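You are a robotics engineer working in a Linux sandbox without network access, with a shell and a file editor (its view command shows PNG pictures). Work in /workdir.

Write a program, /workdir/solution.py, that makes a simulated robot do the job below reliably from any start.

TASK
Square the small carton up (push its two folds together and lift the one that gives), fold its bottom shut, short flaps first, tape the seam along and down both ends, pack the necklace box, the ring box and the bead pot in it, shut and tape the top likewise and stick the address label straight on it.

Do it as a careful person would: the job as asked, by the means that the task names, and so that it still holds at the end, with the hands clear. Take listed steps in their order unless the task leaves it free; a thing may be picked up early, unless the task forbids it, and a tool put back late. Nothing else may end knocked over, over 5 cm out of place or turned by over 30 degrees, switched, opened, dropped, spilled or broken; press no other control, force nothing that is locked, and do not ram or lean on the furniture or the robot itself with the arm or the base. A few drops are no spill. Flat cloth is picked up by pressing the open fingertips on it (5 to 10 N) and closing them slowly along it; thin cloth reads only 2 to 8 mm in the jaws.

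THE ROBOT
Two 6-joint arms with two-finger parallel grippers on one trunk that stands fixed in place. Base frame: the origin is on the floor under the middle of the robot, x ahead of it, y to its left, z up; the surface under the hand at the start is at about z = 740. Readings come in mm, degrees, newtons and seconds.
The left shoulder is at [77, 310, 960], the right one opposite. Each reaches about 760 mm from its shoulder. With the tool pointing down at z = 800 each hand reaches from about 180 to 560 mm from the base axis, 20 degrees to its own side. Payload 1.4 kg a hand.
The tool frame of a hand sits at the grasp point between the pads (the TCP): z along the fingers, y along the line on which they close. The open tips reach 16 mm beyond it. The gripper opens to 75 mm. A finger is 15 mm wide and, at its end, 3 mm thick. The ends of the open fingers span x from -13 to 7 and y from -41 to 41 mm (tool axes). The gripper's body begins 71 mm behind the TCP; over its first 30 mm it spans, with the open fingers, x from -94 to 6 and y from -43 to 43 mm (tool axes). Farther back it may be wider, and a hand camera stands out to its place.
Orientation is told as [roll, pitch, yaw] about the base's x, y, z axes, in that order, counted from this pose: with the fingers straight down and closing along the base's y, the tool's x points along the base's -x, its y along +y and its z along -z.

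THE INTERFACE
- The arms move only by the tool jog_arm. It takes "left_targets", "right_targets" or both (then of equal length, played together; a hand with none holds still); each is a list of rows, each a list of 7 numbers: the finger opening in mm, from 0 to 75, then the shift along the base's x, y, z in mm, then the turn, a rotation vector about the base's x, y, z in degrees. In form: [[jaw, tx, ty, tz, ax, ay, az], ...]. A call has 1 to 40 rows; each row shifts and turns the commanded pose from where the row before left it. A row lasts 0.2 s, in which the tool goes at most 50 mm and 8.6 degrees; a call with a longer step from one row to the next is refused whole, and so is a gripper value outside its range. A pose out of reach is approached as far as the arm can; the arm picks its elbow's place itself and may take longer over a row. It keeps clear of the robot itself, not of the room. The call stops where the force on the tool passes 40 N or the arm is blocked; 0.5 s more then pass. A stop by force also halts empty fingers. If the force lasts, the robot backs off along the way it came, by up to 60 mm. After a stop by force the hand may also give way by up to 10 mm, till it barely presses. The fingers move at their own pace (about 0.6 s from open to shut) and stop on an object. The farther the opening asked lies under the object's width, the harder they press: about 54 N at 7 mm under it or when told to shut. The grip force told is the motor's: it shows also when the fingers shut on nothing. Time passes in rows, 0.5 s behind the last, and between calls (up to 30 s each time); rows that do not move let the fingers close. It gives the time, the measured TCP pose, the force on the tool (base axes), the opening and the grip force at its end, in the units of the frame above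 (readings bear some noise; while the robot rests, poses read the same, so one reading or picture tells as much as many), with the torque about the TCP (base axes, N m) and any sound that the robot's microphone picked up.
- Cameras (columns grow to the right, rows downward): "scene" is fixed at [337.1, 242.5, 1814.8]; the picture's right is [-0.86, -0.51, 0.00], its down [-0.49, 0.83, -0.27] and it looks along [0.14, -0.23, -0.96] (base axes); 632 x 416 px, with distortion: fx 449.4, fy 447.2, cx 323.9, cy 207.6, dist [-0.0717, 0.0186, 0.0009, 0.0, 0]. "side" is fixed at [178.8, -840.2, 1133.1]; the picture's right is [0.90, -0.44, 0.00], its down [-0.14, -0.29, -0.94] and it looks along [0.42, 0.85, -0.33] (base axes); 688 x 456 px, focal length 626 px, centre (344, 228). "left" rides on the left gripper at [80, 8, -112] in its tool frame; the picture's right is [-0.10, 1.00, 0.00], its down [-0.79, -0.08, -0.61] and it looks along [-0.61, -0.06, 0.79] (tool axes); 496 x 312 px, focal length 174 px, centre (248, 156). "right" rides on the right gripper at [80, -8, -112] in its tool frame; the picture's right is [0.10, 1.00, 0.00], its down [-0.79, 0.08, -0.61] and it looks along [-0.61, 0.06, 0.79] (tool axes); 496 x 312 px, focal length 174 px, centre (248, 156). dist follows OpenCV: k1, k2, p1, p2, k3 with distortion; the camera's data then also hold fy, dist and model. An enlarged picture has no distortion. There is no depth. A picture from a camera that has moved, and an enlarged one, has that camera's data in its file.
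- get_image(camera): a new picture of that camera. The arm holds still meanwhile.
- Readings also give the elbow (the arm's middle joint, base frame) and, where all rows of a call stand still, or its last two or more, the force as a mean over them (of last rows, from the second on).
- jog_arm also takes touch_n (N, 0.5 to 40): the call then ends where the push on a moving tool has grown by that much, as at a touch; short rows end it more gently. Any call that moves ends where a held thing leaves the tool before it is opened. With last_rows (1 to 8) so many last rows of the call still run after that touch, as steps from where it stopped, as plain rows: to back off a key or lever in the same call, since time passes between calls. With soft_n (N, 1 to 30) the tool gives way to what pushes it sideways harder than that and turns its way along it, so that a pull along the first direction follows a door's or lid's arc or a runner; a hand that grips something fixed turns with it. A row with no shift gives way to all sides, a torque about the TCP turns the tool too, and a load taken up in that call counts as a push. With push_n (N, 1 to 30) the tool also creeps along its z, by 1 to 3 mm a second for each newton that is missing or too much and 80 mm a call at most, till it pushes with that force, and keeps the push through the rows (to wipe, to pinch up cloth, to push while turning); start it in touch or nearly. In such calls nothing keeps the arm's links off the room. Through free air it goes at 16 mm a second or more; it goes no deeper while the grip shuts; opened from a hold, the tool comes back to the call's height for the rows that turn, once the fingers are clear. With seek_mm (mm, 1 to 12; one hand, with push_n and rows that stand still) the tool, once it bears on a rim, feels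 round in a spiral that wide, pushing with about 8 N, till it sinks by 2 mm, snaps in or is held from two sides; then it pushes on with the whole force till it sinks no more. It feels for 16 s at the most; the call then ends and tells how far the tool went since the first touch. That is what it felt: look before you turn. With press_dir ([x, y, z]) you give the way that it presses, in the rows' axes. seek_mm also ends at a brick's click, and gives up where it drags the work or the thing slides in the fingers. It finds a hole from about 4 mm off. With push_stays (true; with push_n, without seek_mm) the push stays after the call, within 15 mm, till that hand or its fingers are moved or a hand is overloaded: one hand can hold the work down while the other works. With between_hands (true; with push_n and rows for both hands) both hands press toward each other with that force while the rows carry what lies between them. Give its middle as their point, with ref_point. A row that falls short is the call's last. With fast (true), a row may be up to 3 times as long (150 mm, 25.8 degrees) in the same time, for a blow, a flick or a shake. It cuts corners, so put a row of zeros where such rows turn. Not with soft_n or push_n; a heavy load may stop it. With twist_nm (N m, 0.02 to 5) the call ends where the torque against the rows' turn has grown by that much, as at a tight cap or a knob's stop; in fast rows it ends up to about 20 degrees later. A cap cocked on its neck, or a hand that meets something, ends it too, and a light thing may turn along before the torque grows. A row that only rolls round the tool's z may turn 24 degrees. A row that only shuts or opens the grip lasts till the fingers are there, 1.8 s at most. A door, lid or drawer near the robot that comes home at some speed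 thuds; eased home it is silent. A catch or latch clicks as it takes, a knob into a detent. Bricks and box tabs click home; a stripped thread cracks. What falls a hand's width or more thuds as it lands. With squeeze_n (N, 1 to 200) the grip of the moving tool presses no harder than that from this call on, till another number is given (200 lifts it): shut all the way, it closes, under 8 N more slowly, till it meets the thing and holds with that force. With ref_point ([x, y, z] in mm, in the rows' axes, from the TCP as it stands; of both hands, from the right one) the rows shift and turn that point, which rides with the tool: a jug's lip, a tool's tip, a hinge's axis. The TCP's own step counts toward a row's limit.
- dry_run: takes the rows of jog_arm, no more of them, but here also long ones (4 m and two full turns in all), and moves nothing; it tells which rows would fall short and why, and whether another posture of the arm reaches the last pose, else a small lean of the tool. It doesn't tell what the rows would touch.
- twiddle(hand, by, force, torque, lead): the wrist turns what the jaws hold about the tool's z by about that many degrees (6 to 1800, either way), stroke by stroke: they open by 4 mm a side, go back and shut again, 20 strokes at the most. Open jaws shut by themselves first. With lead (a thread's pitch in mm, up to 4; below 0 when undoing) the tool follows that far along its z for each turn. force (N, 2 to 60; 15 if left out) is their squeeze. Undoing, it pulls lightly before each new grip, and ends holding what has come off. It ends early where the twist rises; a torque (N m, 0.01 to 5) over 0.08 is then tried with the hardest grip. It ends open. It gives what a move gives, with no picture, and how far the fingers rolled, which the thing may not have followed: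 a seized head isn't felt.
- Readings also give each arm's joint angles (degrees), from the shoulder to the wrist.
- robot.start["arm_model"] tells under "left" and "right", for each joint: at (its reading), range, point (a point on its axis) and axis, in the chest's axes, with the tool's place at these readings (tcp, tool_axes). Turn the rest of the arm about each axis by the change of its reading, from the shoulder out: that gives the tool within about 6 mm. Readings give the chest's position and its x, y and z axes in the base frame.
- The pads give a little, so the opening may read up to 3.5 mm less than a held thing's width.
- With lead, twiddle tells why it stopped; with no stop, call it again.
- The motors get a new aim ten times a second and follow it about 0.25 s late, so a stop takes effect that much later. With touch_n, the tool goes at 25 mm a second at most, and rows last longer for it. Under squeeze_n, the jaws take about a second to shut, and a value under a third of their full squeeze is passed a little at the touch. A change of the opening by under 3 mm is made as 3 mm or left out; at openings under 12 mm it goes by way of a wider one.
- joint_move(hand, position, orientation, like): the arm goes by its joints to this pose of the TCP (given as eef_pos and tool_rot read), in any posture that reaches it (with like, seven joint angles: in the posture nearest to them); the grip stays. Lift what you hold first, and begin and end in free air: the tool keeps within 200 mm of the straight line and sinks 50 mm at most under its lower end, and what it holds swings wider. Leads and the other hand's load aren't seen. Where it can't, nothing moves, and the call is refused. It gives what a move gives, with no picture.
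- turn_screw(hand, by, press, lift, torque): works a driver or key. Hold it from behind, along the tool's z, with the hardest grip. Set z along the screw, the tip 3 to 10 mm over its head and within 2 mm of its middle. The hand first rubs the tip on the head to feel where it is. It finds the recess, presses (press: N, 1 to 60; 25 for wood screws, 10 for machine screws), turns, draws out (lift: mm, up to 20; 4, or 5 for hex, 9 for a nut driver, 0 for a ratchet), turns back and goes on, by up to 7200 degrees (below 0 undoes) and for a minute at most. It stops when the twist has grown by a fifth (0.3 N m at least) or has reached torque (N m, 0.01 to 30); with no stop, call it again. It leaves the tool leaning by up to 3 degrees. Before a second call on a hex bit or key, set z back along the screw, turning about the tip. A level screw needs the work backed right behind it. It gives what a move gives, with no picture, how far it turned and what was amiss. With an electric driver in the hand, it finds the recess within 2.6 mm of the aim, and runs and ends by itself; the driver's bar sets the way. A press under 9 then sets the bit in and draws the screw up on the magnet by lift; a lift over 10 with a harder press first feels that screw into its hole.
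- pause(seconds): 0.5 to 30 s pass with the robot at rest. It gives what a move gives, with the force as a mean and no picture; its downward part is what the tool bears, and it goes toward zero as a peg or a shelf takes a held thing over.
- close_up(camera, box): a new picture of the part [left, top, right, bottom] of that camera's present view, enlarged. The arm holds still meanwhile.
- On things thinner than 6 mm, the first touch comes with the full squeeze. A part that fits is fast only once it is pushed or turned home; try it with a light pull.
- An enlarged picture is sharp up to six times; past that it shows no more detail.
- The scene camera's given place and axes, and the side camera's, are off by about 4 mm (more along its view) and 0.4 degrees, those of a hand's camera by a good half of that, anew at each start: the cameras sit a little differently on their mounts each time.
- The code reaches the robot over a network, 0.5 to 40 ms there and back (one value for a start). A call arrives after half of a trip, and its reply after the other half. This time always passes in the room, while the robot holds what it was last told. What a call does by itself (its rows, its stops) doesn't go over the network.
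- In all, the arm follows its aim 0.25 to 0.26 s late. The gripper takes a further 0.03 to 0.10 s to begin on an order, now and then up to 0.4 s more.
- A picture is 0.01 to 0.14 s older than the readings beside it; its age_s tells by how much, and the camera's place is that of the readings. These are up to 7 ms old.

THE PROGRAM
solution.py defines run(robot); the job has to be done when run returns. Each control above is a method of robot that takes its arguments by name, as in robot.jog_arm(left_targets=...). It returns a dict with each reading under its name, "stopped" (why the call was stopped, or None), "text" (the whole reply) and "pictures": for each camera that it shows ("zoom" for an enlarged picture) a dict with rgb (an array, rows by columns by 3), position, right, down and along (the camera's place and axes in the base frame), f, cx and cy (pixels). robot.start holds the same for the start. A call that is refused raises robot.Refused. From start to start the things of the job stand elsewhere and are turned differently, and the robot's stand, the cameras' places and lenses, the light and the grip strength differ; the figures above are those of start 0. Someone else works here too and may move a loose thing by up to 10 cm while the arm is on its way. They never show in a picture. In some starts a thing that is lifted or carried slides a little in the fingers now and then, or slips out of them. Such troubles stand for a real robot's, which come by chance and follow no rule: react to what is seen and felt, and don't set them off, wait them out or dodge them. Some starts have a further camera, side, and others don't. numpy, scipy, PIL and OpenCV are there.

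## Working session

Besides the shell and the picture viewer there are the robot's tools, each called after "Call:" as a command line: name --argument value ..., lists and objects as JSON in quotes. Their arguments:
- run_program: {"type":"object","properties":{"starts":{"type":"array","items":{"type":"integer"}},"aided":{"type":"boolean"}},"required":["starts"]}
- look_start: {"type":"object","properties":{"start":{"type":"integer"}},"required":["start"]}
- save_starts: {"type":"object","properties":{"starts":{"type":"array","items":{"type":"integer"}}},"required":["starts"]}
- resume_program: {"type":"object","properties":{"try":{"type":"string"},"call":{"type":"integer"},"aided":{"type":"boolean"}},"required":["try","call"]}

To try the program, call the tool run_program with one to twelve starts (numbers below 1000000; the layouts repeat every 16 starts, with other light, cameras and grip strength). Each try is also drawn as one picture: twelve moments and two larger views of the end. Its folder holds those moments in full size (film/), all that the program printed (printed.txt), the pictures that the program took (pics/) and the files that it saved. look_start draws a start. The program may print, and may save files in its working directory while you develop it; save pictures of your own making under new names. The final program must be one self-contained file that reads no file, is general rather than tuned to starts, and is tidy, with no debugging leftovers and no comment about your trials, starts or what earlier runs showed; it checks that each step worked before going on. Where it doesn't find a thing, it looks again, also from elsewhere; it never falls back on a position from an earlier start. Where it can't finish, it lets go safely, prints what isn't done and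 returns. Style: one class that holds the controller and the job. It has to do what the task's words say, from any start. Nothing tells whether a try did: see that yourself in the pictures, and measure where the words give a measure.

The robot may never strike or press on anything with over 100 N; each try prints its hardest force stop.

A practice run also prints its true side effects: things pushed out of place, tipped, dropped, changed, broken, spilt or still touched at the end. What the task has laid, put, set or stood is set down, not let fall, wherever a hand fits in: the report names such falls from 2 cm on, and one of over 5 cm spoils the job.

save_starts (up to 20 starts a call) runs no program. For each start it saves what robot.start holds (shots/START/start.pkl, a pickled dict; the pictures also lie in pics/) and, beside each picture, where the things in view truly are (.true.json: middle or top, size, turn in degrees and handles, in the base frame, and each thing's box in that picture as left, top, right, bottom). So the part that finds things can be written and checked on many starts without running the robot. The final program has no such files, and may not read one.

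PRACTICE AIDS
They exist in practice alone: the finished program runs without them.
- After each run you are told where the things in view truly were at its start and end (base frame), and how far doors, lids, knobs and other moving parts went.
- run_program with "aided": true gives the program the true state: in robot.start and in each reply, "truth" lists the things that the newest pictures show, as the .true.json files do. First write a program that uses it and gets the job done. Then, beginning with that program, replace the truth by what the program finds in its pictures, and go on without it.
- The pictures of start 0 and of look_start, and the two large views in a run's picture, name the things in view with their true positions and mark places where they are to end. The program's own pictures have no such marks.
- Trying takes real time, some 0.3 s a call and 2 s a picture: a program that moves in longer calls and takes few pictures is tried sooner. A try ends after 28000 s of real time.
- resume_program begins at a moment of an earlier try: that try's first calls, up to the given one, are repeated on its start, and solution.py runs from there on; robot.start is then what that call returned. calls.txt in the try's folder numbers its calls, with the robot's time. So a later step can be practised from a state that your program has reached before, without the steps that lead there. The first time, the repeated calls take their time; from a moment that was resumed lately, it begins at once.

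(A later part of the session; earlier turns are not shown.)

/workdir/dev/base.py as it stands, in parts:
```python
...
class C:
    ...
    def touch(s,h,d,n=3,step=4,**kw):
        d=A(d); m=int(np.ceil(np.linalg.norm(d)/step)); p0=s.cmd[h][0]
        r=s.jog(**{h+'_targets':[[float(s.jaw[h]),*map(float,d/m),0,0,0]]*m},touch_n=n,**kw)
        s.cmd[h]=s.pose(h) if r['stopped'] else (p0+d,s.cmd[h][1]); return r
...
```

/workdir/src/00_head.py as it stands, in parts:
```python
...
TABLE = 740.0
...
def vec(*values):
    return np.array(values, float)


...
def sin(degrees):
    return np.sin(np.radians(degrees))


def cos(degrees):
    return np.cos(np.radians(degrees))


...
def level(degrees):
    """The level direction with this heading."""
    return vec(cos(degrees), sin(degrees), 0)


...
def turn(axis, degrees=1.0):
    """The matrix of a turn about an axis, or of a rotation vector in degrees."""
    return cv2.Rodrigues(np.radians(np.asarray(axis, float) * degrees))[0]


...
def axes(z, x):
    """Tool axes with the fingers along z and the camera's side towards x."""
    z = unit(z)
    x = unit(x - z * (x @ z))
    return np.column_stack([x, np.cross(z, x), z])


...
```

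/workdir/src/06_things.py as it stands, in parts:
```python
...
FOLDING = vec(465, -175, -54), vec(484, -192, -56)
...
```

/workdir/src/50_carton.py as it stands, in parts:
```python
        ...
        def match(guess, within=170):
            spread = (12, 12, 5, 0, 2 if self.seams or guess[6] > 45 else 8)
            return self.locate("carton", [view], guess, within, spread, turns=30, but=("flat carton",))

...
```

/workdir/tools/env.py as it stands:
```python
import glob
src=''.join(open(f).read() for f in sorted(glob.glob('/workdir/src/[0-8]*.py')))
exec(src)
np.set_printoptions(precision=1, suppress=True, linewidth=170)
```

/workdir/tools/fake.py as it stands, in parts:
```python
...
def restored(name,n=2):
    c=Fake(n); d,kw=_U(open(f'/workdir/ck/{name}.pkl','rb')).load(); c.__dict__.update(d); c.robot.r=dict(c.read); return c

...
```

```bash
cd /workdir; cat src/80_job.py src/90_dev.py; cat dev/go.py dev/r.py dev/a.py; cat lg.sh
```

```text
    # ---------------------------------------------------------------- the job

    def stands_at(self, place):
        off = self.poses["carton"][:3] - place
        share = 1.5 if any(place is folding for folding in FOLDING) else 1
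        return norm(off[:2]) < 13 * share and abs(off[2]) < 5 * share

    def next_step(self):
        """What the state of the work asks for next, and the method that does it; None when all is done."""
        if not self.surveyed:
            return "find all things", self.survey
        for name in (*GOODS, "tape gun"):
            if name not in self.poses and name not in self.packed:
                return f"find the {name}", partial(self.recover, name)
        if self.seams < 2 and not self.gun_ready(self.poses["tape gun"]):
            return "lay the tape gun ready", partial(self.move_gun, self.ready_place)
        if "carton" not in self.poses:
            return "square the carton up", self.square_up
        (tilt, skewed, lower), flaps = self.poses["carton"][[3, 4, 9]].round(), self.unfolded()
        end, folding = ("top", FOLDING[1]) if self.seams else ("bottom", FOLDING[0])
        waiting = [name for name in GOODS if name not in self.packed]
        if not lower and self.in_the_way(WORK):
            return "put the goods aside", partial(self.clear_away, WORK)
        if tilt and skewed > 28:
            return "square the carton up", self.reopen
        if tilt or not (self.seams or len(flaps) < 4 or self.stands_at(folding)):
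            return f"stand the carton with its {end} up", self.stand
        if self.seams == 2:
            off = self.poses["tape gun"] - self.gun_home
            if not self.labelled:
                return "stick the label on", self.stick_label
            if norm(off[:2]) > 25 or abs(nearest(off[2], 0)) > 15:
                return "put the tape gun back", partial(self.move_gun, lambda home: home)
            return None
        if self.seams and not lower:
            place, what, action = self.rolling, "roll the carton over", self.roll_over
        elif self.seams and waiting:
            place, what, action = folding, f"pack the {waiting[0]}", partial(self.pack, waiting[0])
        elif flaps:
            fold = self.fold_short if flaps[0] in SIDE else self.fold_long
            place, what, action = folding, f"fold the {end}'s {flaps[0]} flap", partial(fold, flaps[0])
        else:
            place, what, action = TAPING, f"tape the {end}", self.tape
        return (what, action) if self.stands_at(place) else (f"slide the carton to where it can {what}", partial(self.slide, place))

    def review(self):
        """Park the hands and look where the loose things are now."""
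        self.park(*sorted(SIDE, key=lambda hand: -self.way[hand].p[2]))
        if "carton" in self.poses:
            self.measure()
        view = self.overview()
        for name in (*GOODS, "tape gun"):
            for within in (0, 150) if name in self.poses else ():
                pose, misfit = self.locate(name, [view], self.poses[name], within, turns=None if name in GOODS else 45)
                if misfit < 0.35:
                    if norm((pose - self.poses[name])[:2]) > 8:
                        self.know(name, pose); log('moved', name, pose, misfit)
                    break

    def back_off(self):
        """After a failure: draw the hands back from what they touch, and put down what they still carry."""
        for hand in SIDE:
            self.go(hand, self.shifted(hand), rest=8)
            if self.strayed(hand):
                self.go(hand, self.shifted(hand, self.pose(hand)[0] - self.way[hand].p), speed=80)
            if not len(self.held[hand]) or hand in self.taken and self.width(hand) < 12:
                self.let_go(hand, max(self.way[hand].jaw, 20))
            for step in [-self.way[hand].R[:, 2] * 50] * (hand not in self.taken) + [Z * 30] * 7:
                way = self.shifted(hand, step)
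                if self.gap(self.hand_points(hand, *self.way[hand][:3]), self.things) < 15 and self.ease(hand, [way]) > 2:
                    self.go(hand, way, speed=80)
        for hand, (name, pose, way) in list(self.taken.items()):
            if name == "tape gun":
                self.lay_gun(pose)
            else:
                self.set_down(hand, name, pose, way)

    def attempt(self, action):
        """Do something; gives whether it went without trouble."""
        try:
            action()
            return True
        except (Trouble, self.robot.Refused) as trouble:
            print(f"trouble: {trouble}")
            return False

    def work(self):
        """Do step after step and look at the result of each; one that fails is begun anew, up to three times."""
        tries = Counter()
        while step := self.next_step():
            what, action = step
            tries[what] += 1
            if tries[what] > 4:
                break
            self.former = self.poses.get("carton")
            if not self.attempt(action):
                self.attempt(self.back_off)
            if self.surveyed and not (self.attempt(self.review) or self.attempt(self.review)):
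                break
        self.attempt(partial(self.park, *SIDE))
        print(f"Not done: {what}, and all that follows it." if step else "The carton is packed, taped and labelled.")


# ======================================================================== development only
import os, pickle, json, warnings, time, traceback
warnings.simplefilter('ignore')
np.set_printoptions(precision=1, suppress=True, linewidth=200)
_log = open('log.txt', 'w')
def log(*a): print(*[round(float(x), 2) if isinstance(x, (float, np.floating)) else x for x in a], file=_log, flush=True)
class _P(pickle.Pickler):
    def persistent_id(self, o):
        if isinstance(o, type) and globals().get(o.__name__) is o and o.__module__ == Packer.__module__: return o.__name__
class _U(pickle.Unpickler):
    def persistent_load(self, n): return globals()[n]
VERBOSE = [False]; STOP = [None]; TRACE = [None]
class Halt(Exception): pass
class Dev(Packer):
    def __init__(self, robot):
        self.n = 0; self.truth = {}; self.cams = dict(robot.start.get('pictures') or {}); self.offset = None; self.misfit = 0
        if 'scene' not in self.cams: robot.start['pictures'] = {'scene': None}
        super().__init__(robot); self.note(robot.start)
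    def note(self, r):
        for t in r.get('truth') or []: self.truth[t['name']] = dict(t, n=self.n)
    def call(self, name, **kw):
        self.n += 1; r = super().call(name, **kw); self.note(r)
        if name == 'get_image': self.cams[kw['camera']] = r['pictures'][kw['camera']]
        if name == 'jog_arm':
            for l in r['text'].split('\n'):
                if l and not l.startswith(('time_s', 'left_', 'right_', 'chest', 'truth', 'stops so far')) and 'joints allow' not in l: log(f'   !#{self.n}', l[:230])
        return r
    def move(self, left=None, right=None, **kw):
        for h, ws in (('left', left), ('right', right)):
            for w in ([] if ws is None else [ws] if isinstance(ws, Way) else ws):
                q = self.joints(h, w); sl = leeway(h, q)
                if sl < 0.5: log(f'   IK#{self.n+1}', h, w.p, q, round(sl, 1))
        try: return super().move(left, right, **kw)
        finally:
            if VERBOSE[0]: self.show(hands=[h for h, w in (('left', left), ('right', right)) if w is not None])
            names = [f.name for f in traceback.extract_stack()]
            if TRACE[0] in names and not {'travel', *TRACE[1:]} & set(names): self.trace(f'#{self.n}')
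    def show(self, tag='', hands=SIDE):
        for h in hands:
            p, R = self.pose(h); w = self.way[h]
            log(f"#{self.n} {tag} {h[0]} tip={self.tip(h)} err={p+R@TIP-w.p-w.R@TIP} dr={np.linalg.norm(turn_vector(R@w.R.T)):.1f} F={-np.array(self.read[h+'_ft_force'])} want={w.force} w={self.read[h+'_width']} q={joints_for(h,*self.reading(h)).round()}")
    def pic(self, cam): return self.call('get_image', camera=cam)['pictures'][cam]
    def peek(self, cam, P, size):
        if cam not in self.cams: self.pic(cam)
        c = self.cams[cam]; d = P - c['position']; z = d @ c['along']; u = c['cx'] + c['f'] * (d @ c['right']) / z; v = c['cy'] + c['f'] * (d @ c['down']) / z
        k = c['f'] * size / 2 / z; H, W = c['rgb'].shape[:2]
        return self.call('close_up', camera=cam, box=[int(max(0, u - k * W / H)), int(max(0, v - k)), int(min(W, u + k * W / H)), int(min(H, v + k))])['pictures']['zoom']
    def ang(self):
        T = self.truth; g = lambda n: T.get('small carton ' + n, {}).get('now'); r = lambda e: ' '.join(str(None if g(x + e) is None else round(g(x + e))) for x in ('left', 'right', 'front', 'back'))
        return f"wall {g('left wall')} bot {r(' bottom flap')} top {r(' top flap')}"
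    def save(self, name, **kw):
        _P(open(f'/workdir/ck/{name}.pkl', 'wb')).dump(({k: v for k, v in self.__dict__.items() if k not in ('robot', 'last')}, kw))
    def restore(self, name):
        d, kw = _U(open(f'/workdir/ck/{name}.pkl', 'rb')).load(); self.__dict__.update(d); return kw
    def true_frame(self):
        T = {k[13:]: np.array(t['centre']) for k, t in self.truth.items() if k.startswith('small carton') and 'centre' in t and t['n'] == self.n}
        P = {k[13:]: np.array(t['pivot']) for k, t in self.truth.items() if k.endswith('flap') and t['n'] == self.n}
        M = {'': (0, 0, -71.7), 'back wall': (0, 0, 71.7), 'left wall': (-101.7, 0, 0), 'right wall': (101.7, 0, 0)}
        a = [M[k] for k in M if k in T]; b = [T[k] for k in M if k in T]
        for k, p in P.items():
            s, e, _ = k.split(); m = M['' if s == 'front' else s + ' wall']; a.append((m[0], (47 if s in ('left', 'right') else 50.5) * (1 if e == 'top' else -1), m[2])); b.append(p)
        assert len(a) > 3
        a, b = np.array(a, float), np.array(b, float); R = Rotation.align_vectors(b - b.mean(0), a - a.mean(0))[0].as_matrix()
        return b.mean(0) - R @ a.mean(0), R[:, 0], R[:, 1]
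    def measure_flat(self):
        super().measure_flat(); t = self.truth.get('small carton'); p = self.poses['flat carton']
        if t and self.offset is None: self.offset = (vec(*t['centre'][:2], 0), p - vec(*t['centre'][:2], nearest(t['yaw'], p[2], 180)))
    def true(self, name):
        t = self.truth[name]; o, d = self.offset
        return o + turn(Z, d[2]) @ (vec(*t['centre']) - o) + vec(*d[:2], 0), t.get('yaw', 0) + d[2]
    def overview(self, *a):
        v = super().overview(*a); self.last = v; return v
    def look(self, cam):
        v = super().look(cam); self.last = v; return v
    def trace(self, tag, *a):
        self.peek('side' if 'side' in self.cams else 'scene', self.things.get('carton', self.things.get('flat carton'))[0].p + Z * 20, 400)
        log(tag, self.ang(), *[self.tip(h) for h in SIDE], [(round(norm(self.asked[h][0]-self.reading(h)[0])), round(norm(vec(*self.read[h+'_ft_force'])))) for h in SIDE], *[np.array(x) for x in a])
    def trace_label(self, tag, *a):
        if 'address label' not in self.truth: return
        t = self.truth['address label']; p, yaw = self.true('address label'); o, ex, f = self.frame()
        if t['n'] == self.n: log(f'#{self.n}', tag, (p - self.rim()) @ np.column_stack([ex, f, Z]), nearest(yaw + 90 - self.poses['carton'][2], 0, 180), t['tilt'], t['foot_top_z'], *a)
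    def note_tape(self, tag, r):
        F = -vec(*self.read['right_ft_force']) - 4.7 * Z; _, ex, f = self.frame()
        log(f'      t#{self.n}', tag, r, 'F', vec(F @ ex, F @ f, F[2]))
    def measure(self):
        try: super().measure()
        finally:
            try:
                p, ex, up = self.true_frame(); o, d = self.offset; T = turn(Z, d[2]); t = vec(*(o + T @ (p - o) + vec(*d[:2], 0))[:2], nearest(heading(T @ ex), -60, 180))
            except Exception: t = ''
            log(f'   m#{self.n} {self.misfit:.2f}', self.poses.get('carton', vec()).round().astype(int), t, self.ang())
            v = self.last; pickle.dump((tuple(v._replace(red=v.red.astype(np.float16), yellow=v.yellow.astype(np.float16), light=v.light.astype(np.float16))), dict(self.poses), dict(self.truth), self.top), open(f'v{self.n:03d}.pkl', 'wb'))
    def next_step(self):
        s = super().next_step(); self.save(f'{os.path.basename(os.getcwd())[:3]}_{start_no()}_{self.n}')
        log(f"STEP #{self.n} {self.read['time_s']:.0f}s", s and s[0])
        if s and STOP[0] and STOP[0] in s[0]: raise Halt()
        return s
    def attempt(self, action):
        def logged():
            try: action()
            except (Trouble, self.robot.Refused) as e:
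                log(f'TROUBLE #{self.n}', e, [f'{f.name}:{f.lineno}' for f in traceback.extract_tb(e.__traceback__)][1:])
                if STOP[0] == 'trouble': raise Halt()
                raise
        return super().attempt(logged)
def start_no(): return os.getcwd().split('start')[-1]
def run(robot):
    c = Dev(robot); t = time.process_time()
    try: main(c, start_no())
    except Halt: pass
    except Exception as e: log(*[f'{f.name}:{f.lineno}' for f in traceback.extract_tb(e.__traceback__)], repr(e)[:300]); print('FAILED', repr(e)[:150])
    log('END cpu', time.process_time() - t)
def main(c,n):
    c.work()
def main(c,n):
    c.restore(CK[n]); c.__dict__.setdefault("creased",set()); c.adrift=set(ADRIFT); c.work()
ADRIFT=[]
CK={'69':'132_69_298'}
STOP[0]='fold'
#!/bin/bash
# lg.sh run [exclude-regex]
cd /workdir; for r in runs/$1_start*; do echo "== $r"; grep -v 't#' $r/log.txt | grep -vE "^confirm [0-9]{1,2}$|heard: rip$|${2:-^zzz}" | awk '/IK#/{if(!(($1) in s)){s[$1]=1;print};next}{print}' | cut -c1-190; done
```

```bash
cd /workdir; cat tools/fake.py; cat dev/q8b.py; cat dev/trace.py; ls dev | tr '\n' ' '; ls ck | wc -l; df -h . | tail -1
```

```text
exec(open('/workdir/tools/env.py').read())
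import traceback, pickle, json, time
log=lambda *a:None
class FakeRobot:
    class Refused(Exception): pass
    def __init__(s,n):
        s.start=pickle.load(open(f'/workdir/shots/{n}/start.pkl','rb')); s.r={k:v for k,v in s.start.items() if k!='pictures'}; s.n=0; s.rows=0
    def jog_arm(s,left_targets=None,right_targets=None,**kw):
        s.n+=1
        for h,rows in (('left',left_targets),('right',right_targets)):
            if rows is None: continue
            assert 1<=len(rows)<=40
            p=np.array(s.r[h+'_eef_pos'],float); R=Rotation.from_euler('xyz',s.r[h+'_tool_rot'],degrees=True).as_matrix()
            for r in rows:
                assert norm(vec(*r[1:4]))<=50 and norm(vec(*r[4:]))<=8.6 and 0<=r[0]<=75,r
                p=p+r[1:4]; R=turn(r[4:])@R
            s.r[h+'_eef_pos']=p; s.r[h+'_tool_rot']=Rotation.from_matrix(R).as_euler('xyz',degrees=True); s.r[h+'_width']=max(rows[-1][0],getattr(s,'thick',0))
        s.rows+=len(left_targets or right_targets)
        return dict(s.r,text='',stopped=None)
class Fake(Packer):
    def __init__(s,n):
        super().__init__(FakeRobot(n)); d=json.load(open(f'/workdir/shots/{n}/pics/000_scene.true.json')); s.T={t['name']:t for t in (d if isinstance(d,list) else d['things'])}
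        for cam in ('side','left','right'):
            try: d=json.load(open(f'/workdir/shots/{n}/pics/000_{cam}.true.json'))
            except Exception: continue
            for t in (d if isinstance(d,list) else d['things']): s.T.setdefault(t['name'],t)
        s.top=np.array([[250,-800],[1000,-800],[1000,560],[250,560]],np.float32)
        P=lambda k:(*s.T[k]['centre'][:2],s.T[k]['yaw'])
        for k,name in (('red tape gun','tape gun'),('small carton','flat carton'),*[(g,g) for g in GOODS]):
            if k in s.T: s.know(name,(*P(k),*[0]*(name in GOODS)))
            elif name=='tape gun': s.know(name,(520,-520,5))
            elif name=='flat carton': s.know(name,{8:(475,-180,-90),11:(419,-271,-63)}.get(n%16,(450,-150,-90)))
            else: pass
        x,y,yaw=P('address label'); s.label=(x,y,yaw); s.know('feeder',(*(vec(x,y,0)-38*level(yaw-90))[:2],yaw)); s.gun_home=s.poses.get('tape gun'); s.least=99
    def trace(s,*a): pass
    def anchor(s,h): s.adrift.discard(h)
    def reading(s,h): return s.command(h,s.way[h]._replace(force=NONE,torque=NONE)) if h in s.way else super().reading(h)
    trace_label=note_tape=confirm=trace
    def survey(s):
        s.find_label(); s.surveyed=True; sweep=grid(np.linspace(-106,106,9),np.linspace(-75,150,8),(50,)); s.rolling=max(ROLLING,key=lambda place:min(s.gap(placed([sweep],*place)[0],FIXED),45))
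    def measure(s):
        if 'flat carton' in s.poses: s.know('flat carton',None)
    def packed_in(s,name): s.packed[name]=NONE; return True
    def find_label(s): s.know("label",(*s.label[:2],s.label[2]+90)); return vec(*s.label[:2],815),s.label[2]+90
    def label_stuck(s): return True
    def sight(s,*a): pass
    def next_step(s):
        r=super().next_step()
        if r: s.robot.thick=22 if 'tape' in r[0] and 'slide' not in r[0] else 0 if 'pack' in r[0] or 'square' in r[0] else 2; s.steps=getattr(s,'steps',[])+[r[0]]
        return r
    def look(s,c): return View(*[0]*8)
    def overview(s,*a): return View(*[0]*8)
    def locate(s,name,views,guess,*a,**k): return vec(*guess),0.05
    def measure_flat(s): pass
    def tip(s,h,at=TIP):
        p=super().tip(h,at)
        if at is NIB:
            l=s.tip('left'); return l+unit(p-l)*(337 if p[2]<800 else 320)
        return p
    def pick(s,hand,name,plan):
        s.robot.thick=size_of(name,s.poses[name])[1]-1; r=super().pick(hand,name,plan); s.robot.thick=0; return r
    def move(s,left=None,right=None,**kw):
        for h,ws in (('left',left),('right',right)):
            for w in ([] if ws is None else [ws] if isinstance(ws,Way) else ws):
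                q=s.joints(h,w); sl=leeway(h,q); s.least=min(s.least,sl)
                fn=[f.name for f in traceback.extract_stack()]
                if 'travel' in fn: continue
                name=[n for n in fn if n not in ('move','go','settle','dab','run','let_go')][-1]+('T' if s.seams else '')+h[0]
                d=s.__dict__.setdefault('stat',{}).setdefault(name,[99,99,'',0,0,0]); c1,c0=s.command(h,w),s.command(h,w._replace(force=NONE,torque=NONE)); d[4]=max(d[4],round(norm(turn_vector(c1[1]@c0[1].T)))); d[5]=np.maximum(d[5],np.abs(joints_for(h,*c1)-joints_for(h,*c0)).round()); d[3]=max(d[3],round(norm(s.command(h,w)[0]-s.command(h,w._replace(force=NONE,torque=NONE))[0])))
                d[0]=min(d[0],round(sl))
                pts=s.hand_points(h,*w[:3]); skip={'lift_gun':['tape gun'],'lay_gun':['tape gun'],'take_label':['label','feeder']}.get(name[:-1].rstrip('T'),[])
                for t in s.things:
                    if t in FIXED and t not in skip or t in GOODS and name[:4] not in ('pick','set_'):
                        g=s.gap(pts,[t])
                        if g<d[1]: d[1]=round(g); d[2]=t
        return super().move(left,right,**kw)
class _U(pickle.Unpickler):
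    def persistent_load(self, n): return globals()[n]
def restored(name,n=2):
    c=Fake(n); d,kw=_U(open(f'/workdir/ck/{name}.pkl','rb')).load(); c.__dict__.update(d); c.robot.r=dict(c.read); return c

fit=lambda s,sh,g,sp:(vec(*g),0,0)
sample=lambda v,i,p:np.tile(vec(0,0,1,1,1,0,0),(len(p),1))
exec(open('/workdir/tools/fake.py').read())
import sys
for n in map(int,sys.argv[1:]):
    t=time.time(); c=Fake(n); g=c.poses['tape gun']; 
    c.know('tape gun',{5:(444,-408,5),1:(548,-613,5),14:(449,-613,5)}.get(n,g)); c.gun_home=None
    print('== layout',n,c.poses['tape gun']); c.work(); print(c.steps[-3:],len(c.steps),c.robot.n,round(c.least,1),round(time.time()-t)); print({k:v for k,v in c.stat.items() if v[0]<6 or v[1]<15})
SPLIT=[None]; COUNT=[1]; PARTS=[1]; WHOLE=[1]
_mv=Dev.move
def mv(self,left=None,right=None,**kw):
    names=[f.name for f in traceback.extract_stack()]
    if self.offset is None: self.offset=(NONE,NONE)
    if set(SPLIT)&set(names) and 'travel' not in names:
        li=lambda w:[None] if w is None else [w] if isinstance(w,Way) else list(w)
        L,R=li(left),li(right)
        if WHOLE[0] and any(w is not None and norm(w.force)>5.2 for w in L+R): _mv(self,left,right,**kw); L,R=L[-1:],R[-1:]
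        for k in range(max(len(L),len(R))):
          A,B=L[min(k,len(L)-1)],R[min(k,len(R)-1)]; w0=dict(self.way)
          for j in range(1,PARTS[0]+1):
            a,b=[None if w is None else between(w0[h],w,j/PARTS[0]) for h,w in (('left',A),('right',B))]
            try: _mv(self,a,b,**kw)
            finally:
              th=self.things.get('carton',self.things.get('flat carton'))[0]
              self.peek('side' if 'side' in self.cams else 'scene', th.p+Z*20, 480)
              try: p,ex,up=self.true_frame(); o,d=self.offset; p=o+turn(Z,d[2])@(p-o)+vec(*d[:2],0)
              except Exception: p=ex=up=NONE
              pose=self.poses.get('carton',self.poses.get('flat carton'))
              o,s,f=vec(*pose[:2],TABLE),level(pose[2]),level(pose[2]+90); M=np.column_stack([s,f,Z]); I=lambda v:np.round(v).astype(int)
              log(f'#{self.n}',I((p-o)@M),I(ex@M*100)[1:],I(up@M*100)[1],self.ang().split(' top')[0 if not self.seams else 1],*[x for h,w in (('left',a),('right',b)) if w is not None for x in (h[0],I((self.tip(h)-o)@M),I((self.tip(h)-w.p-w.R@TIP)@M),I(turn_vector(self.pose(h)[1]@w.R.T)@M),round(self.width(h)),'lag',round(norm(self.asked[h][0]-self.reading(h)[0])),round(norm(turn_vector(self.asked[h][1]@self.reading(h)[1].T))),'F',I(vec(*self.read[h+'_ft_force'])@M))])
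    else: _mv(self,left,right,**kw)
Dev.move=mv
_ns=Dev.next_step
def ns(self):
    COUNT[0]-=1
    if COUNT[0]<0: raise Halt()
    return _ns(self)
Dev.next_step=ns
a.py base.py e1.py e10.py e11.py e12.py e13.py e14.py e15.py e16.py e17.py e18.py e19.py e2.py e20.py e21.py e22.py e23.py e24.py e25.py e26.py e27.py e28.py e29.py e3.py e30.py e31.py e32.py e33.py e34.py e35.py e36.py e37.py e38.py e39.py e4.py e40.py e41.py e42.py e43.py e44.py e45.py e46.py e47.py e5.py e6.py e7.py e8.py e9.py f1.py f2.py f3.py go.py gun.py p1.py p2.py p3.py p4.py q1.py q10.py q11.py q12.py q13.py q14.py q15.py q16.py q17.py q18.py q19.py q2.py q20.py q21.py q22.py q3.py q30.py q31.py q4.py q5.py q6.py q7.py q8.py q8b.py q9.py r.py t0.py t1.py t2.py t3.py trace.py v1.py v2.py v3.py v4.py v5.py x.py 916
/dev/vda        252G  7.5G   74G  10% /
```

```bash
cd /workdir; cat runs/132_start78/log.txt | cut -c1-200 | tail -40; cat runs/132_start78/printed.txt | tail
```

```text
STEP #0 0s find all things
STEP #42 81s lay the tape gun ready
seen tape gun [ 457.9 -620.     5.4] 0.06
seen tape gun [ 459.7 -619.6    5.1] 0.05
STEP #57 100s square the carton up
seen ring box [282.8 -45.2  34.6   0. ] 0.09
seen ring box [328.7  27.6  30.7   0. ] 0.03
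seen ring box [330.   29.2  29.1   0. ] 0.03
seen ring box [329.2  30.7  29.5   0. ] 0.02
seen necklace box [425.5   1.2 -93.9   0. ] 0.02
seen necklace box [425.1   0.6 -93.9   0. ] 0.01
confirm 0
flat 337.66
span 23 321.71
   m#111 0.02 [ 441 -206  -69   90    8    0    0    0    0    0]  wall None bot None None None None top None None None None
STEP #112 202s stand the carton with its bottom up
TROUBLE #112 the left arm can't reach its goal ['stand:1295', 'travel:629']
   m#117 0.02 [ 441 -206  -69   90    8    0    0    0    0    0]  wall None bot None None None None top None None None None
STEP #118 210s stand the carton with its bottom up
TROUBLE #118 the left arm can't reach its goal ['stand:1295', 'travel:629']
   m#123 0.02 [ 441 -206  -69   90    8    0    0    0    0    0]  wall None bot None None None None top None None None None
STEP #124 218s stand the carton with its bottom up
TROUBLE #124 the left arm can't reach its goal ['stand:1295', 'travel:629']
   m#129 0.02 [ 441 -206  -69   90    8    0    0    0    0    0]  wall None bot None None None None top None None None None
STEP #130 226s stand the carton with its bottom up
TROUBLE #130 the left arm can't reach its goal ['stand:1295', 'travel:629']
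   m#135 0.02 [ 441 -206  -69   90    8    0    0    0    0    0]  wall None bot None None None None top None None None None
STEP #136 233s stand the carton with its bottom up
END cpu 20.09
trouble: the left arm can't reach its goal
trouble: the left arm can't reach its goal
trouble: the left arm can't reach its goal
trouble: the left arm can't reach its goal
Not done: stand the carton with its bottom up, and all that follows it.
```

```bash
cd /workdir; cat > dev/s1.py <<'EOF'
exec(open('/workdir/tools/fake.py').read())
c=restored('132_78_112',14)
def pin(pose,seams,slant,swing,along,share=0.0,jaw=0.0,back=0.0,up=0.0):
    x,y,yaw,tilt,skewed=pose
    goal, lower = FOLDING[bool(seams)], 90 * bool(seams)
    skews = (skewed, 0) if seams else (-skewed if tilt else skewed, -18)
    angle, skew = 90 - tilt * (1 - share), np.interp(share, (0, 1), skews)
    *place, course = vec(x, y, yaw) + (goal - (x, y, yaw)) * share
    seam, across = level(course), level(course + 90)
    middle = vec(*place, TABLE + up + 73 * cos(angle) + (52 + 70 * cos(lower)) * sin(angle))
    flap = -across * (102 + back) + Z * (72 * cos(skew) + 0.1 * back) - seam * (along + 72 * sin(skew))
    R = turn(-seam, angle + slant * (1 - share)) @ axes(cos(swing) * across + sin(swing) * seam, across)
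    return touch(middle + turn(-seam, angle) @ flap, R, jaw, at=vec(0, 0, 12))
def ease(pose,seams,*o):
    return c.ease('left',[pin(pose,seams,*o,back=50),*[pin(pose,seams,*o,share=s,up=20) for s in (0,.33,.67,1)],pin(pose,seams,*o,share=1,back=70)])
if __name__=='__main__':
  np.set_printoptions(linewidth=200)
  for seams in (0,1):
    for yaw in ((-100,-84,-69,-54) if not seams else (-70,-54,-40)):
      print('seams',seams,'yaw',yaw)
      for x in range(340,581,40):
        a=[max(ease((x,y,yaw,90,8*(not seams)),seams,sl,60,30) for sl in range(15,37,7)) for y in range(-320,1,40)]
        b=[max(ease((x,y,yaw,90,8*(not seams)),seams,sl,sw,al) for sl in range(15,50,11) for sw in (45,60,72) for al in (0,30,60)) for y in range(-320,1,40)]
        print(x,np.round(a).astype(int),'   ',np.round(b).astype(int))
EOF
time python3 dev/s1.py
```

```text
seams 0 yaw -100
340 [ -3  -3  -3  -4  -4  -4  -4  -6 -13]     [2 2 2 2 2 2 2 2 1]
380 [-3 -3 -2 -2 -2 -2 -2 -3 -9]     [7 6 6 6 6 6 6 6 3]
420 [11 11 11 12 12 12  9  3 -3]     [20 20 20 20 20 18 16 11  7]
460 [19 19 18 18 18 18 15  9  5]     [27 27 27 27 27 26 23 18 15]
500 [18 19 20 20 20 20 20 17 13]     [31 32 34 33 32 30 28 25 22]
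540 [17 19 20 20 20 20 20 20 20]     [30 31 32 34 34 30 28 26 26]
580 [15 18 20 20 20 20 20 20 20]     [29 30 31 33 33 30 28 26 26]
seams 0 yaw -84
340 [-7 -7 -7 -7 -8 -8 -8 -8 -8]     [1 1 1 1 1 1 0 0 0]
380 [-3 -3 -3 -4 -4 -4 -4 -4 -4]     [5 4 4 4 4 4 4 4 4]
420 [ 0  0  0  0 -1 -1 -1 -1 -1]     [7 6 6 6 6 6 6 6 6]
460 [13 13 13 13 13 13 13 13  7]     [18 18 17 17 17 17 17 17 13]
500 [17 20 20 20 20 20 20 20 13]     [27 27 27 26 26 26 25 21 19]
540 [16 18 20 20 20 20 20 20 19]     [29 32 33 32 30 28 26 25 24]
580 [15 18 19 20 20 20 20 20 20]     [29 31 32 33 33 30 30 29 29]
seams 0 yaw -69
340 [-7 -7 -7 -8 -8 -8 -8 -8 -8]     [ 0  0  0  0  0  0 -1 -1 -1]
380 [-7 -7 -7 -7 -8 -8 -8 -8 -8]     [4 4 4 4 4 4 4 3 3]
420 [-3 -3 -3 -2 -2 -2 -2 -2 -2]     [4 4 4 4 4 4 4 4 4]
460 [7 7 7 7 6 6 6 7 7]     [14 14 14 14 15 15 15 15 15]
500 [14 18 18 18 18 18 18 17 17]     [18 19 20 20 20 20 20 20 20]
540 [11 18 20 20 20 20 20 20 20]     [24 26 28 28 27 27 26 26 25]
580 [ 6 17 19 20 20 20 20 20 20]     [22 28 32 33 32 30 30 27 26]
seams 0 yaw -54
340 [-9 -8 -8 -8 -8 -8 -8 -8 -9]     [-6 -6 -6 -1 -1 -1 -1 -2 -2]
380 [-8 -7 -8 -8 -8 -8 -8 -8 -8]     [-6 -4 -3  4  4  4  3  3  3]
420 [-6 -1 -1 -1 -1 -1 -1 -1 -1]     [0 1 5 5 5 5 5 5 5]
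460 [-6 -6  7  7  7  7  7  6  6]     [ 3  9 15 15 16 16 16 15 15]
500 [-6 -6 14 18 18 18 18 18 18]     [11 16 17 20 20 20 20 20 20]
540 [-6 -6 11 20 20 20 19 19 19]     [ 7 18 21 26 26 26 26 26 26]
580 [-6 -6  5 19 20 20 20 20 20]     [-3 16 25 28 30 30 30 30 28]
seams 1 yaw -70
340 [-7 -7 -7 -7 -8 -8 -8 -8 -8]     [1 1 1 0 0 0 0 0 0]
380 [-7 -7 -7 -7 -7 -8 -8 -8 -8]     [5 5 4 4 4 4 4 4 4]
420 [-3 -3 -3 -3 -3 -4 -3 -3 -3]     [5 5 5 4 4 4 4 4 4]
460 [6 6 6 6 6 6 6 6 6]     [13 13 13 13 13 13 14 14 14]
500 [18 19 18 18 18 18 18 18 17]     [18 22 22 22 22 22 22 22 22]
540 [16 21 21 21 21 21 21 21 21]     [24 28 29 29 29 29 29 29 26]
580 [12 21 25 26 26 26 26 26 26]     [25 31 34 33 34 33 31 31 29]
seams 1 yaw -54
340 [-8 -7 -7 -8 -8 -8 -8 -8 -8]     [-6 -6 -6  1  1  1  1  1  1]
380 [-8 -7 -7 -7 -8 -8 -8 -8 -8]     [-6 -6  3  4  4  4  4  4  4]
420 [-6 -3 -3 -3 -3 -3 -3 -3 -3]     [-2  0  4  4  4  4  4  4  4]
460 [-6  3  4  4  4  4  5  5  5]     [ 6 12 13 13 13 13 13 14 14]
500 [-6 -1 17 19 19 18 18 18 18]     [14 17 17 20 20 20 21 21 21]
540 [-6 -6 14 19 19 19 19 19 19]     [11 17 22 28 27 27 27 27 27]
580 [-6 -6 10 21 26 26 26 26 26]     [ 5 19 26 29 32 32 31 31 31]
seams 1 yaw -40
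340 [-12 -11 -10  -8  -8  -8  -8  -8  -9]     [-8 -6 -6 -6 -6  4  4  4  3]
380 [-11 -10  -9  -8  -8  -8  -8  -8  -8]     [-6 -6 -6 -5 -5  4  4  4  4]
420 [-8 -7 -6 -5 -5 -5 -4 -4 -4]     [-6 -6  0  4  4  4  4  4  4]
460 [-6 -6 -6  2  9  9  9  9  9]     [-6  0 10 15 17 19 19 19 19]
500 [-6 -6 -6 -3 17 19 19 18 18]     [-6 -6 15 17 18 26 26 26 26]
540 [-6 -6 -6 -6 14 20 20 20 20]     [-6 -6 12 17 22 28 28 27 27]
580 [-6 -6 -6 -6  9 21 26 26 26]     [-6 -6  8 20 24 30 32 32 32]
real	0m38.662s
user	0m38.418s
sys	0m0.071s
```

```bash
cd /workdir; grep -l "has been moved" runs/1[0-3]*/log.txt | while read f; do echo "== $f"; grep -B3 -A3 "has been moved" $f | grep -E "STEP|TROUBLE|m#" | cut -c1-130; done | head -120
```

```text
== runs/103_start30/log.txt
TROUBLE #520 the carton has been moved ['tape:1497', 'tape_seam:1458', 'approach:613', 'confirm:773']
   m#529 0.04 [413 -39 -43   0   2  86  86  39  36  90]  wall 89.1 bot 90 90 90 90 top 87 87 46 46
STEP #530 1304s slide the carton to where it can tape the top
== runs/106_start30/log.txt
   m#255 0.13 [373 -11 -71   0  -1  90  90  90  90   0]  wall 89.0 bot 90 90 90 90 top 1 0 0 1
STEP #256 651s slide the carton to where it can roll the carton over
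TROUBLE #259 the carton has been moved ['slide:1339', 'carry:1330', 'approach:635', 'confirm:816']
   m#268 0.13 [372 -11 -71   0   0  90  90  90  90   0]  wall 89.0 bot 90 90 90 90 top 1 0 0 1
STEP #269 684s slide the carton to where it can roll the carton over
TROUBLE #272 the carton has been moved ['slide:1339', 'carry:1330', 'approach:635', 'confirm:816']
   m#281 0.13 [372 -11 -70   0  -1  90  90  90  90   0]  wall 89.0 bot 90 90 90 90 top 1 0 0 1
STEP #282 715s slide the carton to where it can roll the carton over
TROUBLE #285 the carton has been moved ['slide:1339', 'carry:1330', 'approach:635', 'confirm:816']
   m#294 0.14 [372 -11 -70   0  -3  90  90  90  90   0]  wall 89.0 bot 90 90 90 90 top 1 0 0 1
STEP #295 747s slide the carton to where it can roll the carton over
== runs/106_start32/log.txt
   m#354 0.15 [620 -78 -68  90   8  90  90  90  90   0]  wall 89.4 bot 90 90 90 90 top -1 1 1 1
STEP #355 988s stand the carton with its top up
TROUBLE #357 the carton has been moved ['stand:1233', 'confirm:816']
   m#363 0.02 [329 -16 -83  90  14  90  90  90  90   0]  wall 89.4 bot 90 90 90 90 top -1 1 1 1
STEP #364 1016s stand the carton with its top up
== runs/112_start53/log.txt
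   m#216 0.29 [ 478 -191  -55    0   -2    0    0    0   -3    0]  wall None bot None None None None top None None None None
STEP #217 557s stand the carton with its bottom up
TROUBLE #219 the carton has been moved ['stand:1255', 'confirm:838']
   m#225 0.28 [ 477 -189  -54    0    2    0    0    0   -3    0]  wall None bot None None None None top None None None None
STEP #226 579s fold the bottom's right flap
TROUBLE #229 the carton has been moved ['fold_short:1286', 'approach:649', 'confirm:838']
   m#237 0.28 [ 476 -189  -54    0    1    0    0    0   -3    0]  wall None bot None None None None top None None None None
STEP #238 612s fold the bottom's right flap
TROUBLE #241 the carton has been moved ['fold_short:1286', 'approach:649', 'confirm:838']
   m#249 0.28 [ 476 -189  -54    0    1    0    0    0   -3    0]  wall None bot None None None None top None None None None
STEP #250 644s fold the bottom's right flap
TROUBLE #253 the carton has been moved ['fold_short:1286', 'approach:649', 'confirm:838']
   m#261 0.28 [ 476 -189  -54    0    1    0    0    0   -3    0]  wall None bot None None None None top None None None None
STEP #262 677s fold the bottom's right flap
== runs/112_start55/log.txt
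STEP #53 108s square the carton up
TROUBLE #57 the carton has been moved ['square_up:1145', 'make_room:1138', 'drag:1117', 'approach:649', 'confirm:838']
STEP #64 138s square the carton up
TROUBLE #68 the carton has been moved ['square_up:1145', 'make_room:1138', 'drag:1117', 'approach:649', 'confirm:838']
STEP #75 169s square the carton up
TROUBLE #79 the carton has been moved ['square_up:1145', 'make_room:1138', 'drag:1117', 'approach:649', 'confirm:838']
STEP #86 200s square the carton up
TROUBLE #90 the carton has been moved ['square_up:1145', 'make_room:1138', 'drag:1117', 'approach:649', 'confirm:838']
STEP #97 230s square the carton up
== runs/112_start60/log.txt
   m#150 0.12 [ 468 -188  -50    0   -3    0    0    0   -3    0]  wall None bot None None None None top None None None None
STEP #151 382s fold the bottom's right flap
TROUBLE #154 the carton has been moved ['fold_short:1286', 'approach:649', 'confirm:838']
   m#162 0.12 [ 468 -188  -51    0   -3    0    0    0   -3    0]  wall None bot None None None None top None None None None
STEP #163 413s fold the bottom's right flap
TROUBLE #166 the carton has been moved ['fold_short:1286', 'approach:649', 'confirm:838']
   m#174 0.12 [ 469 -188  -51    0   -2    0    0    0   -3    0]  wall None bot None None None None top None None None None
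STEP #175 444s fold the bottom's right flap
TROUBLE #178 the carton has been moved ['fold_short:1286', 'approach:649', 'confirm:838']
   m#186 0.12 [ 469 -188  -51    0   -2    0    0    0   -3    0]  wall None bot None None None None top None None None None
STEP #187 474s fold the bottom's right flap
== runs/114_start60/log.txt
   m#216 0.05 [ 459 -168  -48    0   -2   73   73    0   -3    0]  wall 87.3 bot 76 88 0 21 top 0 0 1 1
STEP #217 373s fold the bottom's far flap
TROUBLE #220 the carton has been moved ['fold_long:1308', 'approach:649', 'confirm:838']
   m#227 0.06 [ 459 -169  -48    0   -2   73   73    0   -3    0]  wall 87.3 bot 76 88 0 21 top 0 0 1 1
== runs/115_start60/log.txt
   m#229 0.05 [ 459 -171  -49    0   -2   73   73    0   -3    0] [ 460.3 -174.5  -49.3] wall 87.4 bot 76 88 0 21 top 0 0 1 1
STEP #230 378s fold the bottom's far flap
TROUBLE #233 the carton has been moved ['fold_long:1308', 'approach:649', 'confirm:838']
   m#240 0.06 [ 459 -171  -48    0   -2   73   73    0   -3    0] [ 460.3 -174.5  -49.3] wall 87.4 bot 76 88 0 21 top 0 0 1 1
== runs/130_start55/log.txt
STEP #53 108s square the carton up
TROUBLE #57 the carton has been moved ['square_up:1171', 'make_room:1164', 'drag:1143', 'approach:675', 'cf:2005', 'confirm:864']
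```

```bash
cd /workdir; for f in runs/1[0-3]*/log.txt; do python3 - "$f" <<'EOF'
import sys,re,numpy as np
L=open(sys.argv[1]).read().split('\n'); step=''
prev=None
for l in L:
    if l.startswith('STEP'): step=l
    m=re.match(r'seen (.*?) \[(.*?)\] (\S+)',l)
    if m:
        p=np.array(m.group(2).split(),float)
        if prev and prev[0]==m.group(1) and prev[2]==step and np.hypot(*(p-prev[1])[:2])>25: print(sys.argv[1][5:-8],step[:50],m.group(1),prev[1],p)
        prev=(m.group(1),p,step)
    if l.startswith('moved'): print(sys.argv[1][5:-8],step[:60],l)
EOF
done | cut -c1-190
```

```text
102_start36 STEP #40 99s square the carton up moved ring box [361.  132.   -0.2] 0.13
102_start40 STEP #151 383s tape the bottom moved tape gun [ 497.5 -545.3   31.1] 0.11
103_start30 STEP #455 1134s tape the top moved tape gun [ 438.8 -615.8   13.7] 0.09
103_start30 STEP #479 1194s tape the top moved tape gun [ 446.9 -637.8    9.8] 0.08
103_start30 STEP #494 1218s tape the top moved tape gun [ 431.8 -721.6 -103.1] 0.13
103_start32 STEP #40 100s square the carton up moved ring box [311.3  98.1 -81.7] 0.13
103_start32 STEP #177 465s tape the bottom moved tape gun [ 455.3 -501.1   31.3] 0.26
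103_start32 STEP #249 623s tape the bottom moved tape gun [ 458.7 -501.9   32.5] 0.26
103_start32 STEP #306 756s tape the bottom moved tape gun [ 459.8 -504.8   34.2] 0.27
103_start32 STEP #363 890s tape the bottom moved tape gun [ 462.8 -507.7   36.2] 0.27
103_start33 STEP #40 99s square the carton up moved bead pot [395.5  85.1  -1.9] 0.15
103_start33 STEP #223 564s tape the bottom moved tape gun [ 792.1 -267.6  101.9] 0.13
103_start33 STEP #273 671s tape the bottom moved tape gun [ 792.2 -267.6  101.8] 0.12
103_start35 STEP #38 89s square the carton up moved bead pot [352.   63.4 -12.2] 0.02
103_start43 STEP #178 448s tape the bottom moved tape gun [ 507.8 -561.5   29.6] 0.11
103_start43 STEP #465 1123s tape the top moved tape gun [ 508.6 -563.5   32.2] 0.12
103_start43 STEP #523 1255s tape the top moved tape gun [ 519.3 -570.7   33.3] 0.11
106_start32 STEP #355 988s stand the carton with its top up moved ring box [311.4  95.8 -80.5   0. ] 0.04
106_start35 STEP #314 801s pack the necklace box necklace box [457.4 181.1 -87.1   0. ] [384.7  21.5   3.9   0. ]
106_start35 STEP #351 872s pack the ring box ring box [357.5 224.1  83.2   0. ] [377.8  19.8  53.8   0. ]
106_start36 STEP #296 755s pack the necklace box necklace box [380.5 219.2  -1.7   0. ] [378.5  43.1  -1.4   0. ]
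106_start36 STEP #391 1006s pack the bead pot bead pot [518.4 141.6 -37.8   0. ] [379.1  41.3 -32.7   0. ]
106_start40 STEP #40 98s square the carton up ring box [610.9 -36.1  38.2   0. ] [376.6  33.5  38.8   0. ]
106_start40 STEP #300 763s pack the necklace box necklace box [445.4 194.1 -17.3   0. ] [379.1  42.4  13.5   0. ]
106_start40 STEP #338 831s pack the ring box ring box [359.  300.8  83.6   0. ] [376.2  22.9  24.2   0. ]
106_start47 STEP #167 414s tape the bottom tape gun [ 489.6 -462.9    5.6] [ 483.2 -437.6   34.7]
106_start49 STEP #39 95s square the carton up ring box [415.7 -27.  -25.    0. ] [477.9 -17.  -27.1   0. ]
106_start50 STEP #145 366s tape the bottom tape gun [ 547.8 -513.2    5.4] [ 537.3 -490.5   34.9]
106_start50 STEP #254 665s pack the necklace box necklace box [495.4 137.9 -25.7   0. ] [383.5  19.1 -84.8   0. ]
106_start50 STEP #294 741s pack the ring box ring box [554.3 264.6  18.2   0. ] [380.8  43.8 -11.3   0. ]
106_start50 STEP #330 811s pack the bead pot bead pot [362.2 190.6   8.3   0. ] [378.8  43.5   0.9   0. ]
106_start59 STEP #40 102s square the carton up ring box [398.6  -5.3 -31.3   0. ] [419.4  18.6 -30.5   0. ]
106_start59 STEP #308 771s pack the necklace box necklace box [376.8 296.6  -4.5   0. ] [385.6  42.2  -4.    0. ]
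106_start59 STEP #345 839s pack the ring box ring box [496.5 181.6 -32.9   0. ] [384.3  43.8 -30.1   0. ]
106_start59 STEP #383 912s pack the bead pot bead pot [398.2 220.4 -18.2   0. ] [381.5  42.1   3.7   0. ]
112_start30 STEP #301 796s pack the necklace box necklace box [455.6 178.6 129.6   0. ] [355.2  21.3 190.1   0. ]
112_start30 STEP #337 866s pack the ring box ring box [297.9 103.9  78.9   0. ] [375.9  17.   48.9   0. ]
112_start30 STEP #375 944s pack the bead pot bead pot [393.  130.8  -4.7   0. ] [375.1  38.6  -2.6   0. ]
112_start32 STEP #303 770s pack the necklace box necklace box [397.5 179.6  81.    0. ] [384.6  39.6  81.7   0. ]
112_start32 STEP #303 770s pack the necklace box necklace box [384.6  39.6  81.7   0. ] [4.358e+02 3.000e-01 8.160e+01 0.000e+00]
112_start32 STEP #303 770s pack the necklace box moved necklace box [436.8  11.6  81.6   0. ] 0.04
112_start32 STEP #332 828s pack the necklace box necklace box [432.5  12.7  82.    0. ] [383.9  45.9  82.4   0. ]
112_start32 STEP #370 900s pack the ring box ring box [299.7 105.5 -80.7   0. ] [ 377.4   41.2 -141.6    0. ]
112_start32 STEP #408 974s pack the bead pot bead pot [320.7 266.1 -10.6   0. ] [381.4  39.2 -11.3   0. ]
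112_start47 STEP #54 115s square the carton up necklace box [467.8  99.2 -90.3   0. ] [ 4.591e+02  5.860e+01 -4.000e-01  0.000e+00]
112_start47 STEP #307 732s pack the necklace box necklace box [417.6 298.7  -0.8   0. ] [379.4   4.8  59.9   0. ]
112_start47 STEP #345 802s pack the ring box ring box [396.4 199.9 -26.7   0. ] [337.1  25.3 -27.1   0. ]
112_start49 STEP #55 116s square the carton up bead pot [421.5  59.5  -7.6   0. ] [468.4  32.8  -6.8   0. ]
112_start54 STEP #273 699s pack the necklace box necklace box [416.8 235.8  31.9   0. ] [378.9  19.    3.1   0. ]
112_start54 STEP #310 772s pack the ring box ring box [534.  117.3   5.7   0. ] [383.8  39.6  38.9   0. ]
112_start57 STEP #179 413s fold the bottom's near flap moved ring box [358.6 192.  -16.6   0. ] 0.14
112_start57 STEP #297 730s pack the necklace box necklace box [440.3 258.9 -54.4   0. ] [382.9  42.7   6.    0. ]
112_start57 STEP #336 801s pack the ring box ring box [359.3 198.5 -18.    0. ] [376.8  40.1 -48.1   0. ]
112_start57 STEP #373 874s pack the bead pot bead pot [499.1 121.6   2.3   0. ] [377.5  36.6  -7.9   0. ]
112_start57 STEP #584 1407s put the tape gun back moved tape gun [ 440.7 -603.2    5.6] 0.08
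112_start58 STEP #54 115s square the carton up necklace box [600.4 -39.2   8.5   0. ] [371.9  38.3   8.6   0. ]
112_start58 STEP #54 115s square the carton up moved necklace box [390.4 276.4   8.9   0. ] 0.05
112_start67 STEP #314 804s pack the necklace box necklace box [480.2 180.4 -87.3   0. ] [403.7  -1.3   4.6   0. ]
112_start67 STEP #350 878s pack the ring box ring box [379.4 223.3  -8.4   0. ] [374.3  42.8 -36.9   0. ]
132_start49 STEP #42 81s lay the tape gun ready moved tape gun [ 532.8 -609.8   25.5] 0.05
132_start49 STEP #298 716s pack the necklace box necklace box [623.8 109.5 -46.    0. ] [401.2  33.7 -75.4   0. ]
132_start49 STEP #368 830s pack the ring box ring box [498.6 178.1 -70.7   0. ] [ 396.2   40.7 -127.8    0. ]
132_start49 STEP #406 904s pack the bead pot bead pot [396.  220.2   2.4   0. ] [ 3.965e+02  4.020e+01 -3.000e-01  0.000e+00]
132_start49 STEP #606 1380s put the tape gun back moved tape gun [ 554.8 -608.9    6.5] 0.06
132_start55 STEP #315 796s pack the necklace box necklace box [478.  249.8  75.5   0. ] [382.4  40.4 165.5   0. ]
132_start55 STEP #353 869s pack the ring box ring box [376.5 148.1   5.7   0. ] [378.9  40.6 -22.7   0. ]
132_start55 STEP #391 941s pack the bead pot bead pot [357.7 222.   -7.    0. ] [378.   40.5   5.3   0. ]
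132_start58 STEP #56 100s square the carton up necklace box [598.4 -37.3   8.6   0. ] [373.5  34.3   7.    0. ]
132_start58 STEP #56 100s square the carton up moved necklace box [389.3 275.4   8.1   0. ] 0.05
132_start58 STEP #276 635s pack the necklace box necklace box [381.1 279.8   6.9   0. ] [359.2   0.6  67.9   0. ]
132_start58 STEP #313 702s pack the ring box ring box [430.7 188.2  37.8   0. ] [361.7  41.9  69.7   0. ]
132_start60 STEP #287 672s pack the ring box ring box [357.1 343.7  22.6   0. ] [377.8  42.5 -35.3   0. ]
132_start60 STEP #325 743s pack the bead pot bead pot [468.9 228.4 -16.3   0. ] [380.8  40.7  -5.9   0. ]
132_start68 STEP #308 702s pack the necklace box necklace box [377.1 201.8  -1.4   0. ] [381.7  -1.5  59.4   0. ]
132_start68 STEP #375 843s pack the bead pot bead pot [509.  142.6 -13.5   0. ] [384.2  35.9  11.8   0. ]
132_start68 STEP #505 1171s tape the top moved tape gun [ 511.1 -543.5   32. ] 0.05
132_start69 STEP #298 740s pack the necklace box necklace box [337.3 370.4  -2.    0. ] [362.4  -0.   28.9   0. ]
132_start69 STEP #358 850s pack the bead pot bead pot [344.1 208.1  18.5   0. ] [378.9  39.1  -7.2   0. ]
132_start69 STEP #358 850s pack the bead pot bead pot [378.9  39.1  -7.2   0. ] [453.1 -21.3  -3.6   0. ]
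132_start70 STEP #201 445s tape the bottom moved tape gun [ 433.8 -559.4   20.5] 0.07
132_start70 STEP #295 688s pack the necklace box necklace box [403.9 242.9  31.8   0. ] [375.3  20.2   3.4   0. ]
132_start70 STEP #331 754s pack the ring box ring box [533.2 120.6   4.4   0. ] [377.1  40.2  38.1   0. ]
132_start72 STEP #273 647s pack the necklace box necklace box [439.5 201.3 -16.7   0. ] [383.6  44.1  13.8   0. ]
132_start72 STEP #322 751s pack the ring box ring box [329.4 275.6  35.3   0. ] [380.1  40.9 -56.3   0. ]
132_start75 STEP #58 105s square the carton up moved necklace box [390.  296.8  -3.6   0. ] 0.02
132_start75 STEP #150 311s fold the bottom's left flap moved tape gun [ 493.4 -551.6   23.4] 0.08
132_start75 STEP #300 689s pack the necklace box necklace box [381.2 299.6  -4.    0. ] [378.5  37.4  -4.    0. ]
132_start75 STEP #339 756s pack the ring box ring box [497.5 186.9 -34.4   0. ] [376.5  36.8 -30.8   0. ]
132_start75 STEP #378 826s pack the bead pot bead pot [396.9 226.7  -9.7   0. ] [371.6  33.8 -14.8   0. ]
132_start75 STEP #480 1084s tape the top moved tape gun [ 493.8 -563.2   22.8] 0.09
132_start75 STEP #582 1297s put the tape gun back moved tape gun [ 490.4 -554.6    4.7] 0.08
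132_start77 STEP #57 101s square the carton up moved bead pot [354.5 213.3 104.2  90. ] 0.27
132_start77 STEP #315 708s pack the necklace box necklace box [479.  138.1 -28.3   0. ] [380.4  19.4   1.7   0. ]
132_start77 STEP #353 777s pack the ring box ring box [337.9 121.2  12.    0. ] [377.8  35.9 -46.9   0. ]
132_start77 STEP #391 850s pack the bead pot bead pot [351.5 220.  113.6   0. ] [379.8  34.3 102.9   0. ]
132_start78 STEP #57 100s square the carton up ring box [282.8 -45.2  34.6   0. ] [328.7  27.6  30.7   0. ]
132_start79 STEP #56 101s square the carton up necklace box [472.8 103.4 -89.9   0. ] [ 4.635e+02  5.850e+01 -1.000e-01  0.000e+00]
134_start69 STEP #298 740s pack the necklace box necklace box [337.7 370.7  -2.    0. ] [363.7  -1.4  28.8   0. ]
134_start69 STEP #357 846s pack the bead pot bead pot [344.3 208.  -10.    0. ] [381.4  37.8  -4.7   0. ]
134_start69 STEP #357 846s pack the bead pot bead pot [381.4  37.8  -4.7   0. ] [457.2 -23.7 -22.9   0. ]
```

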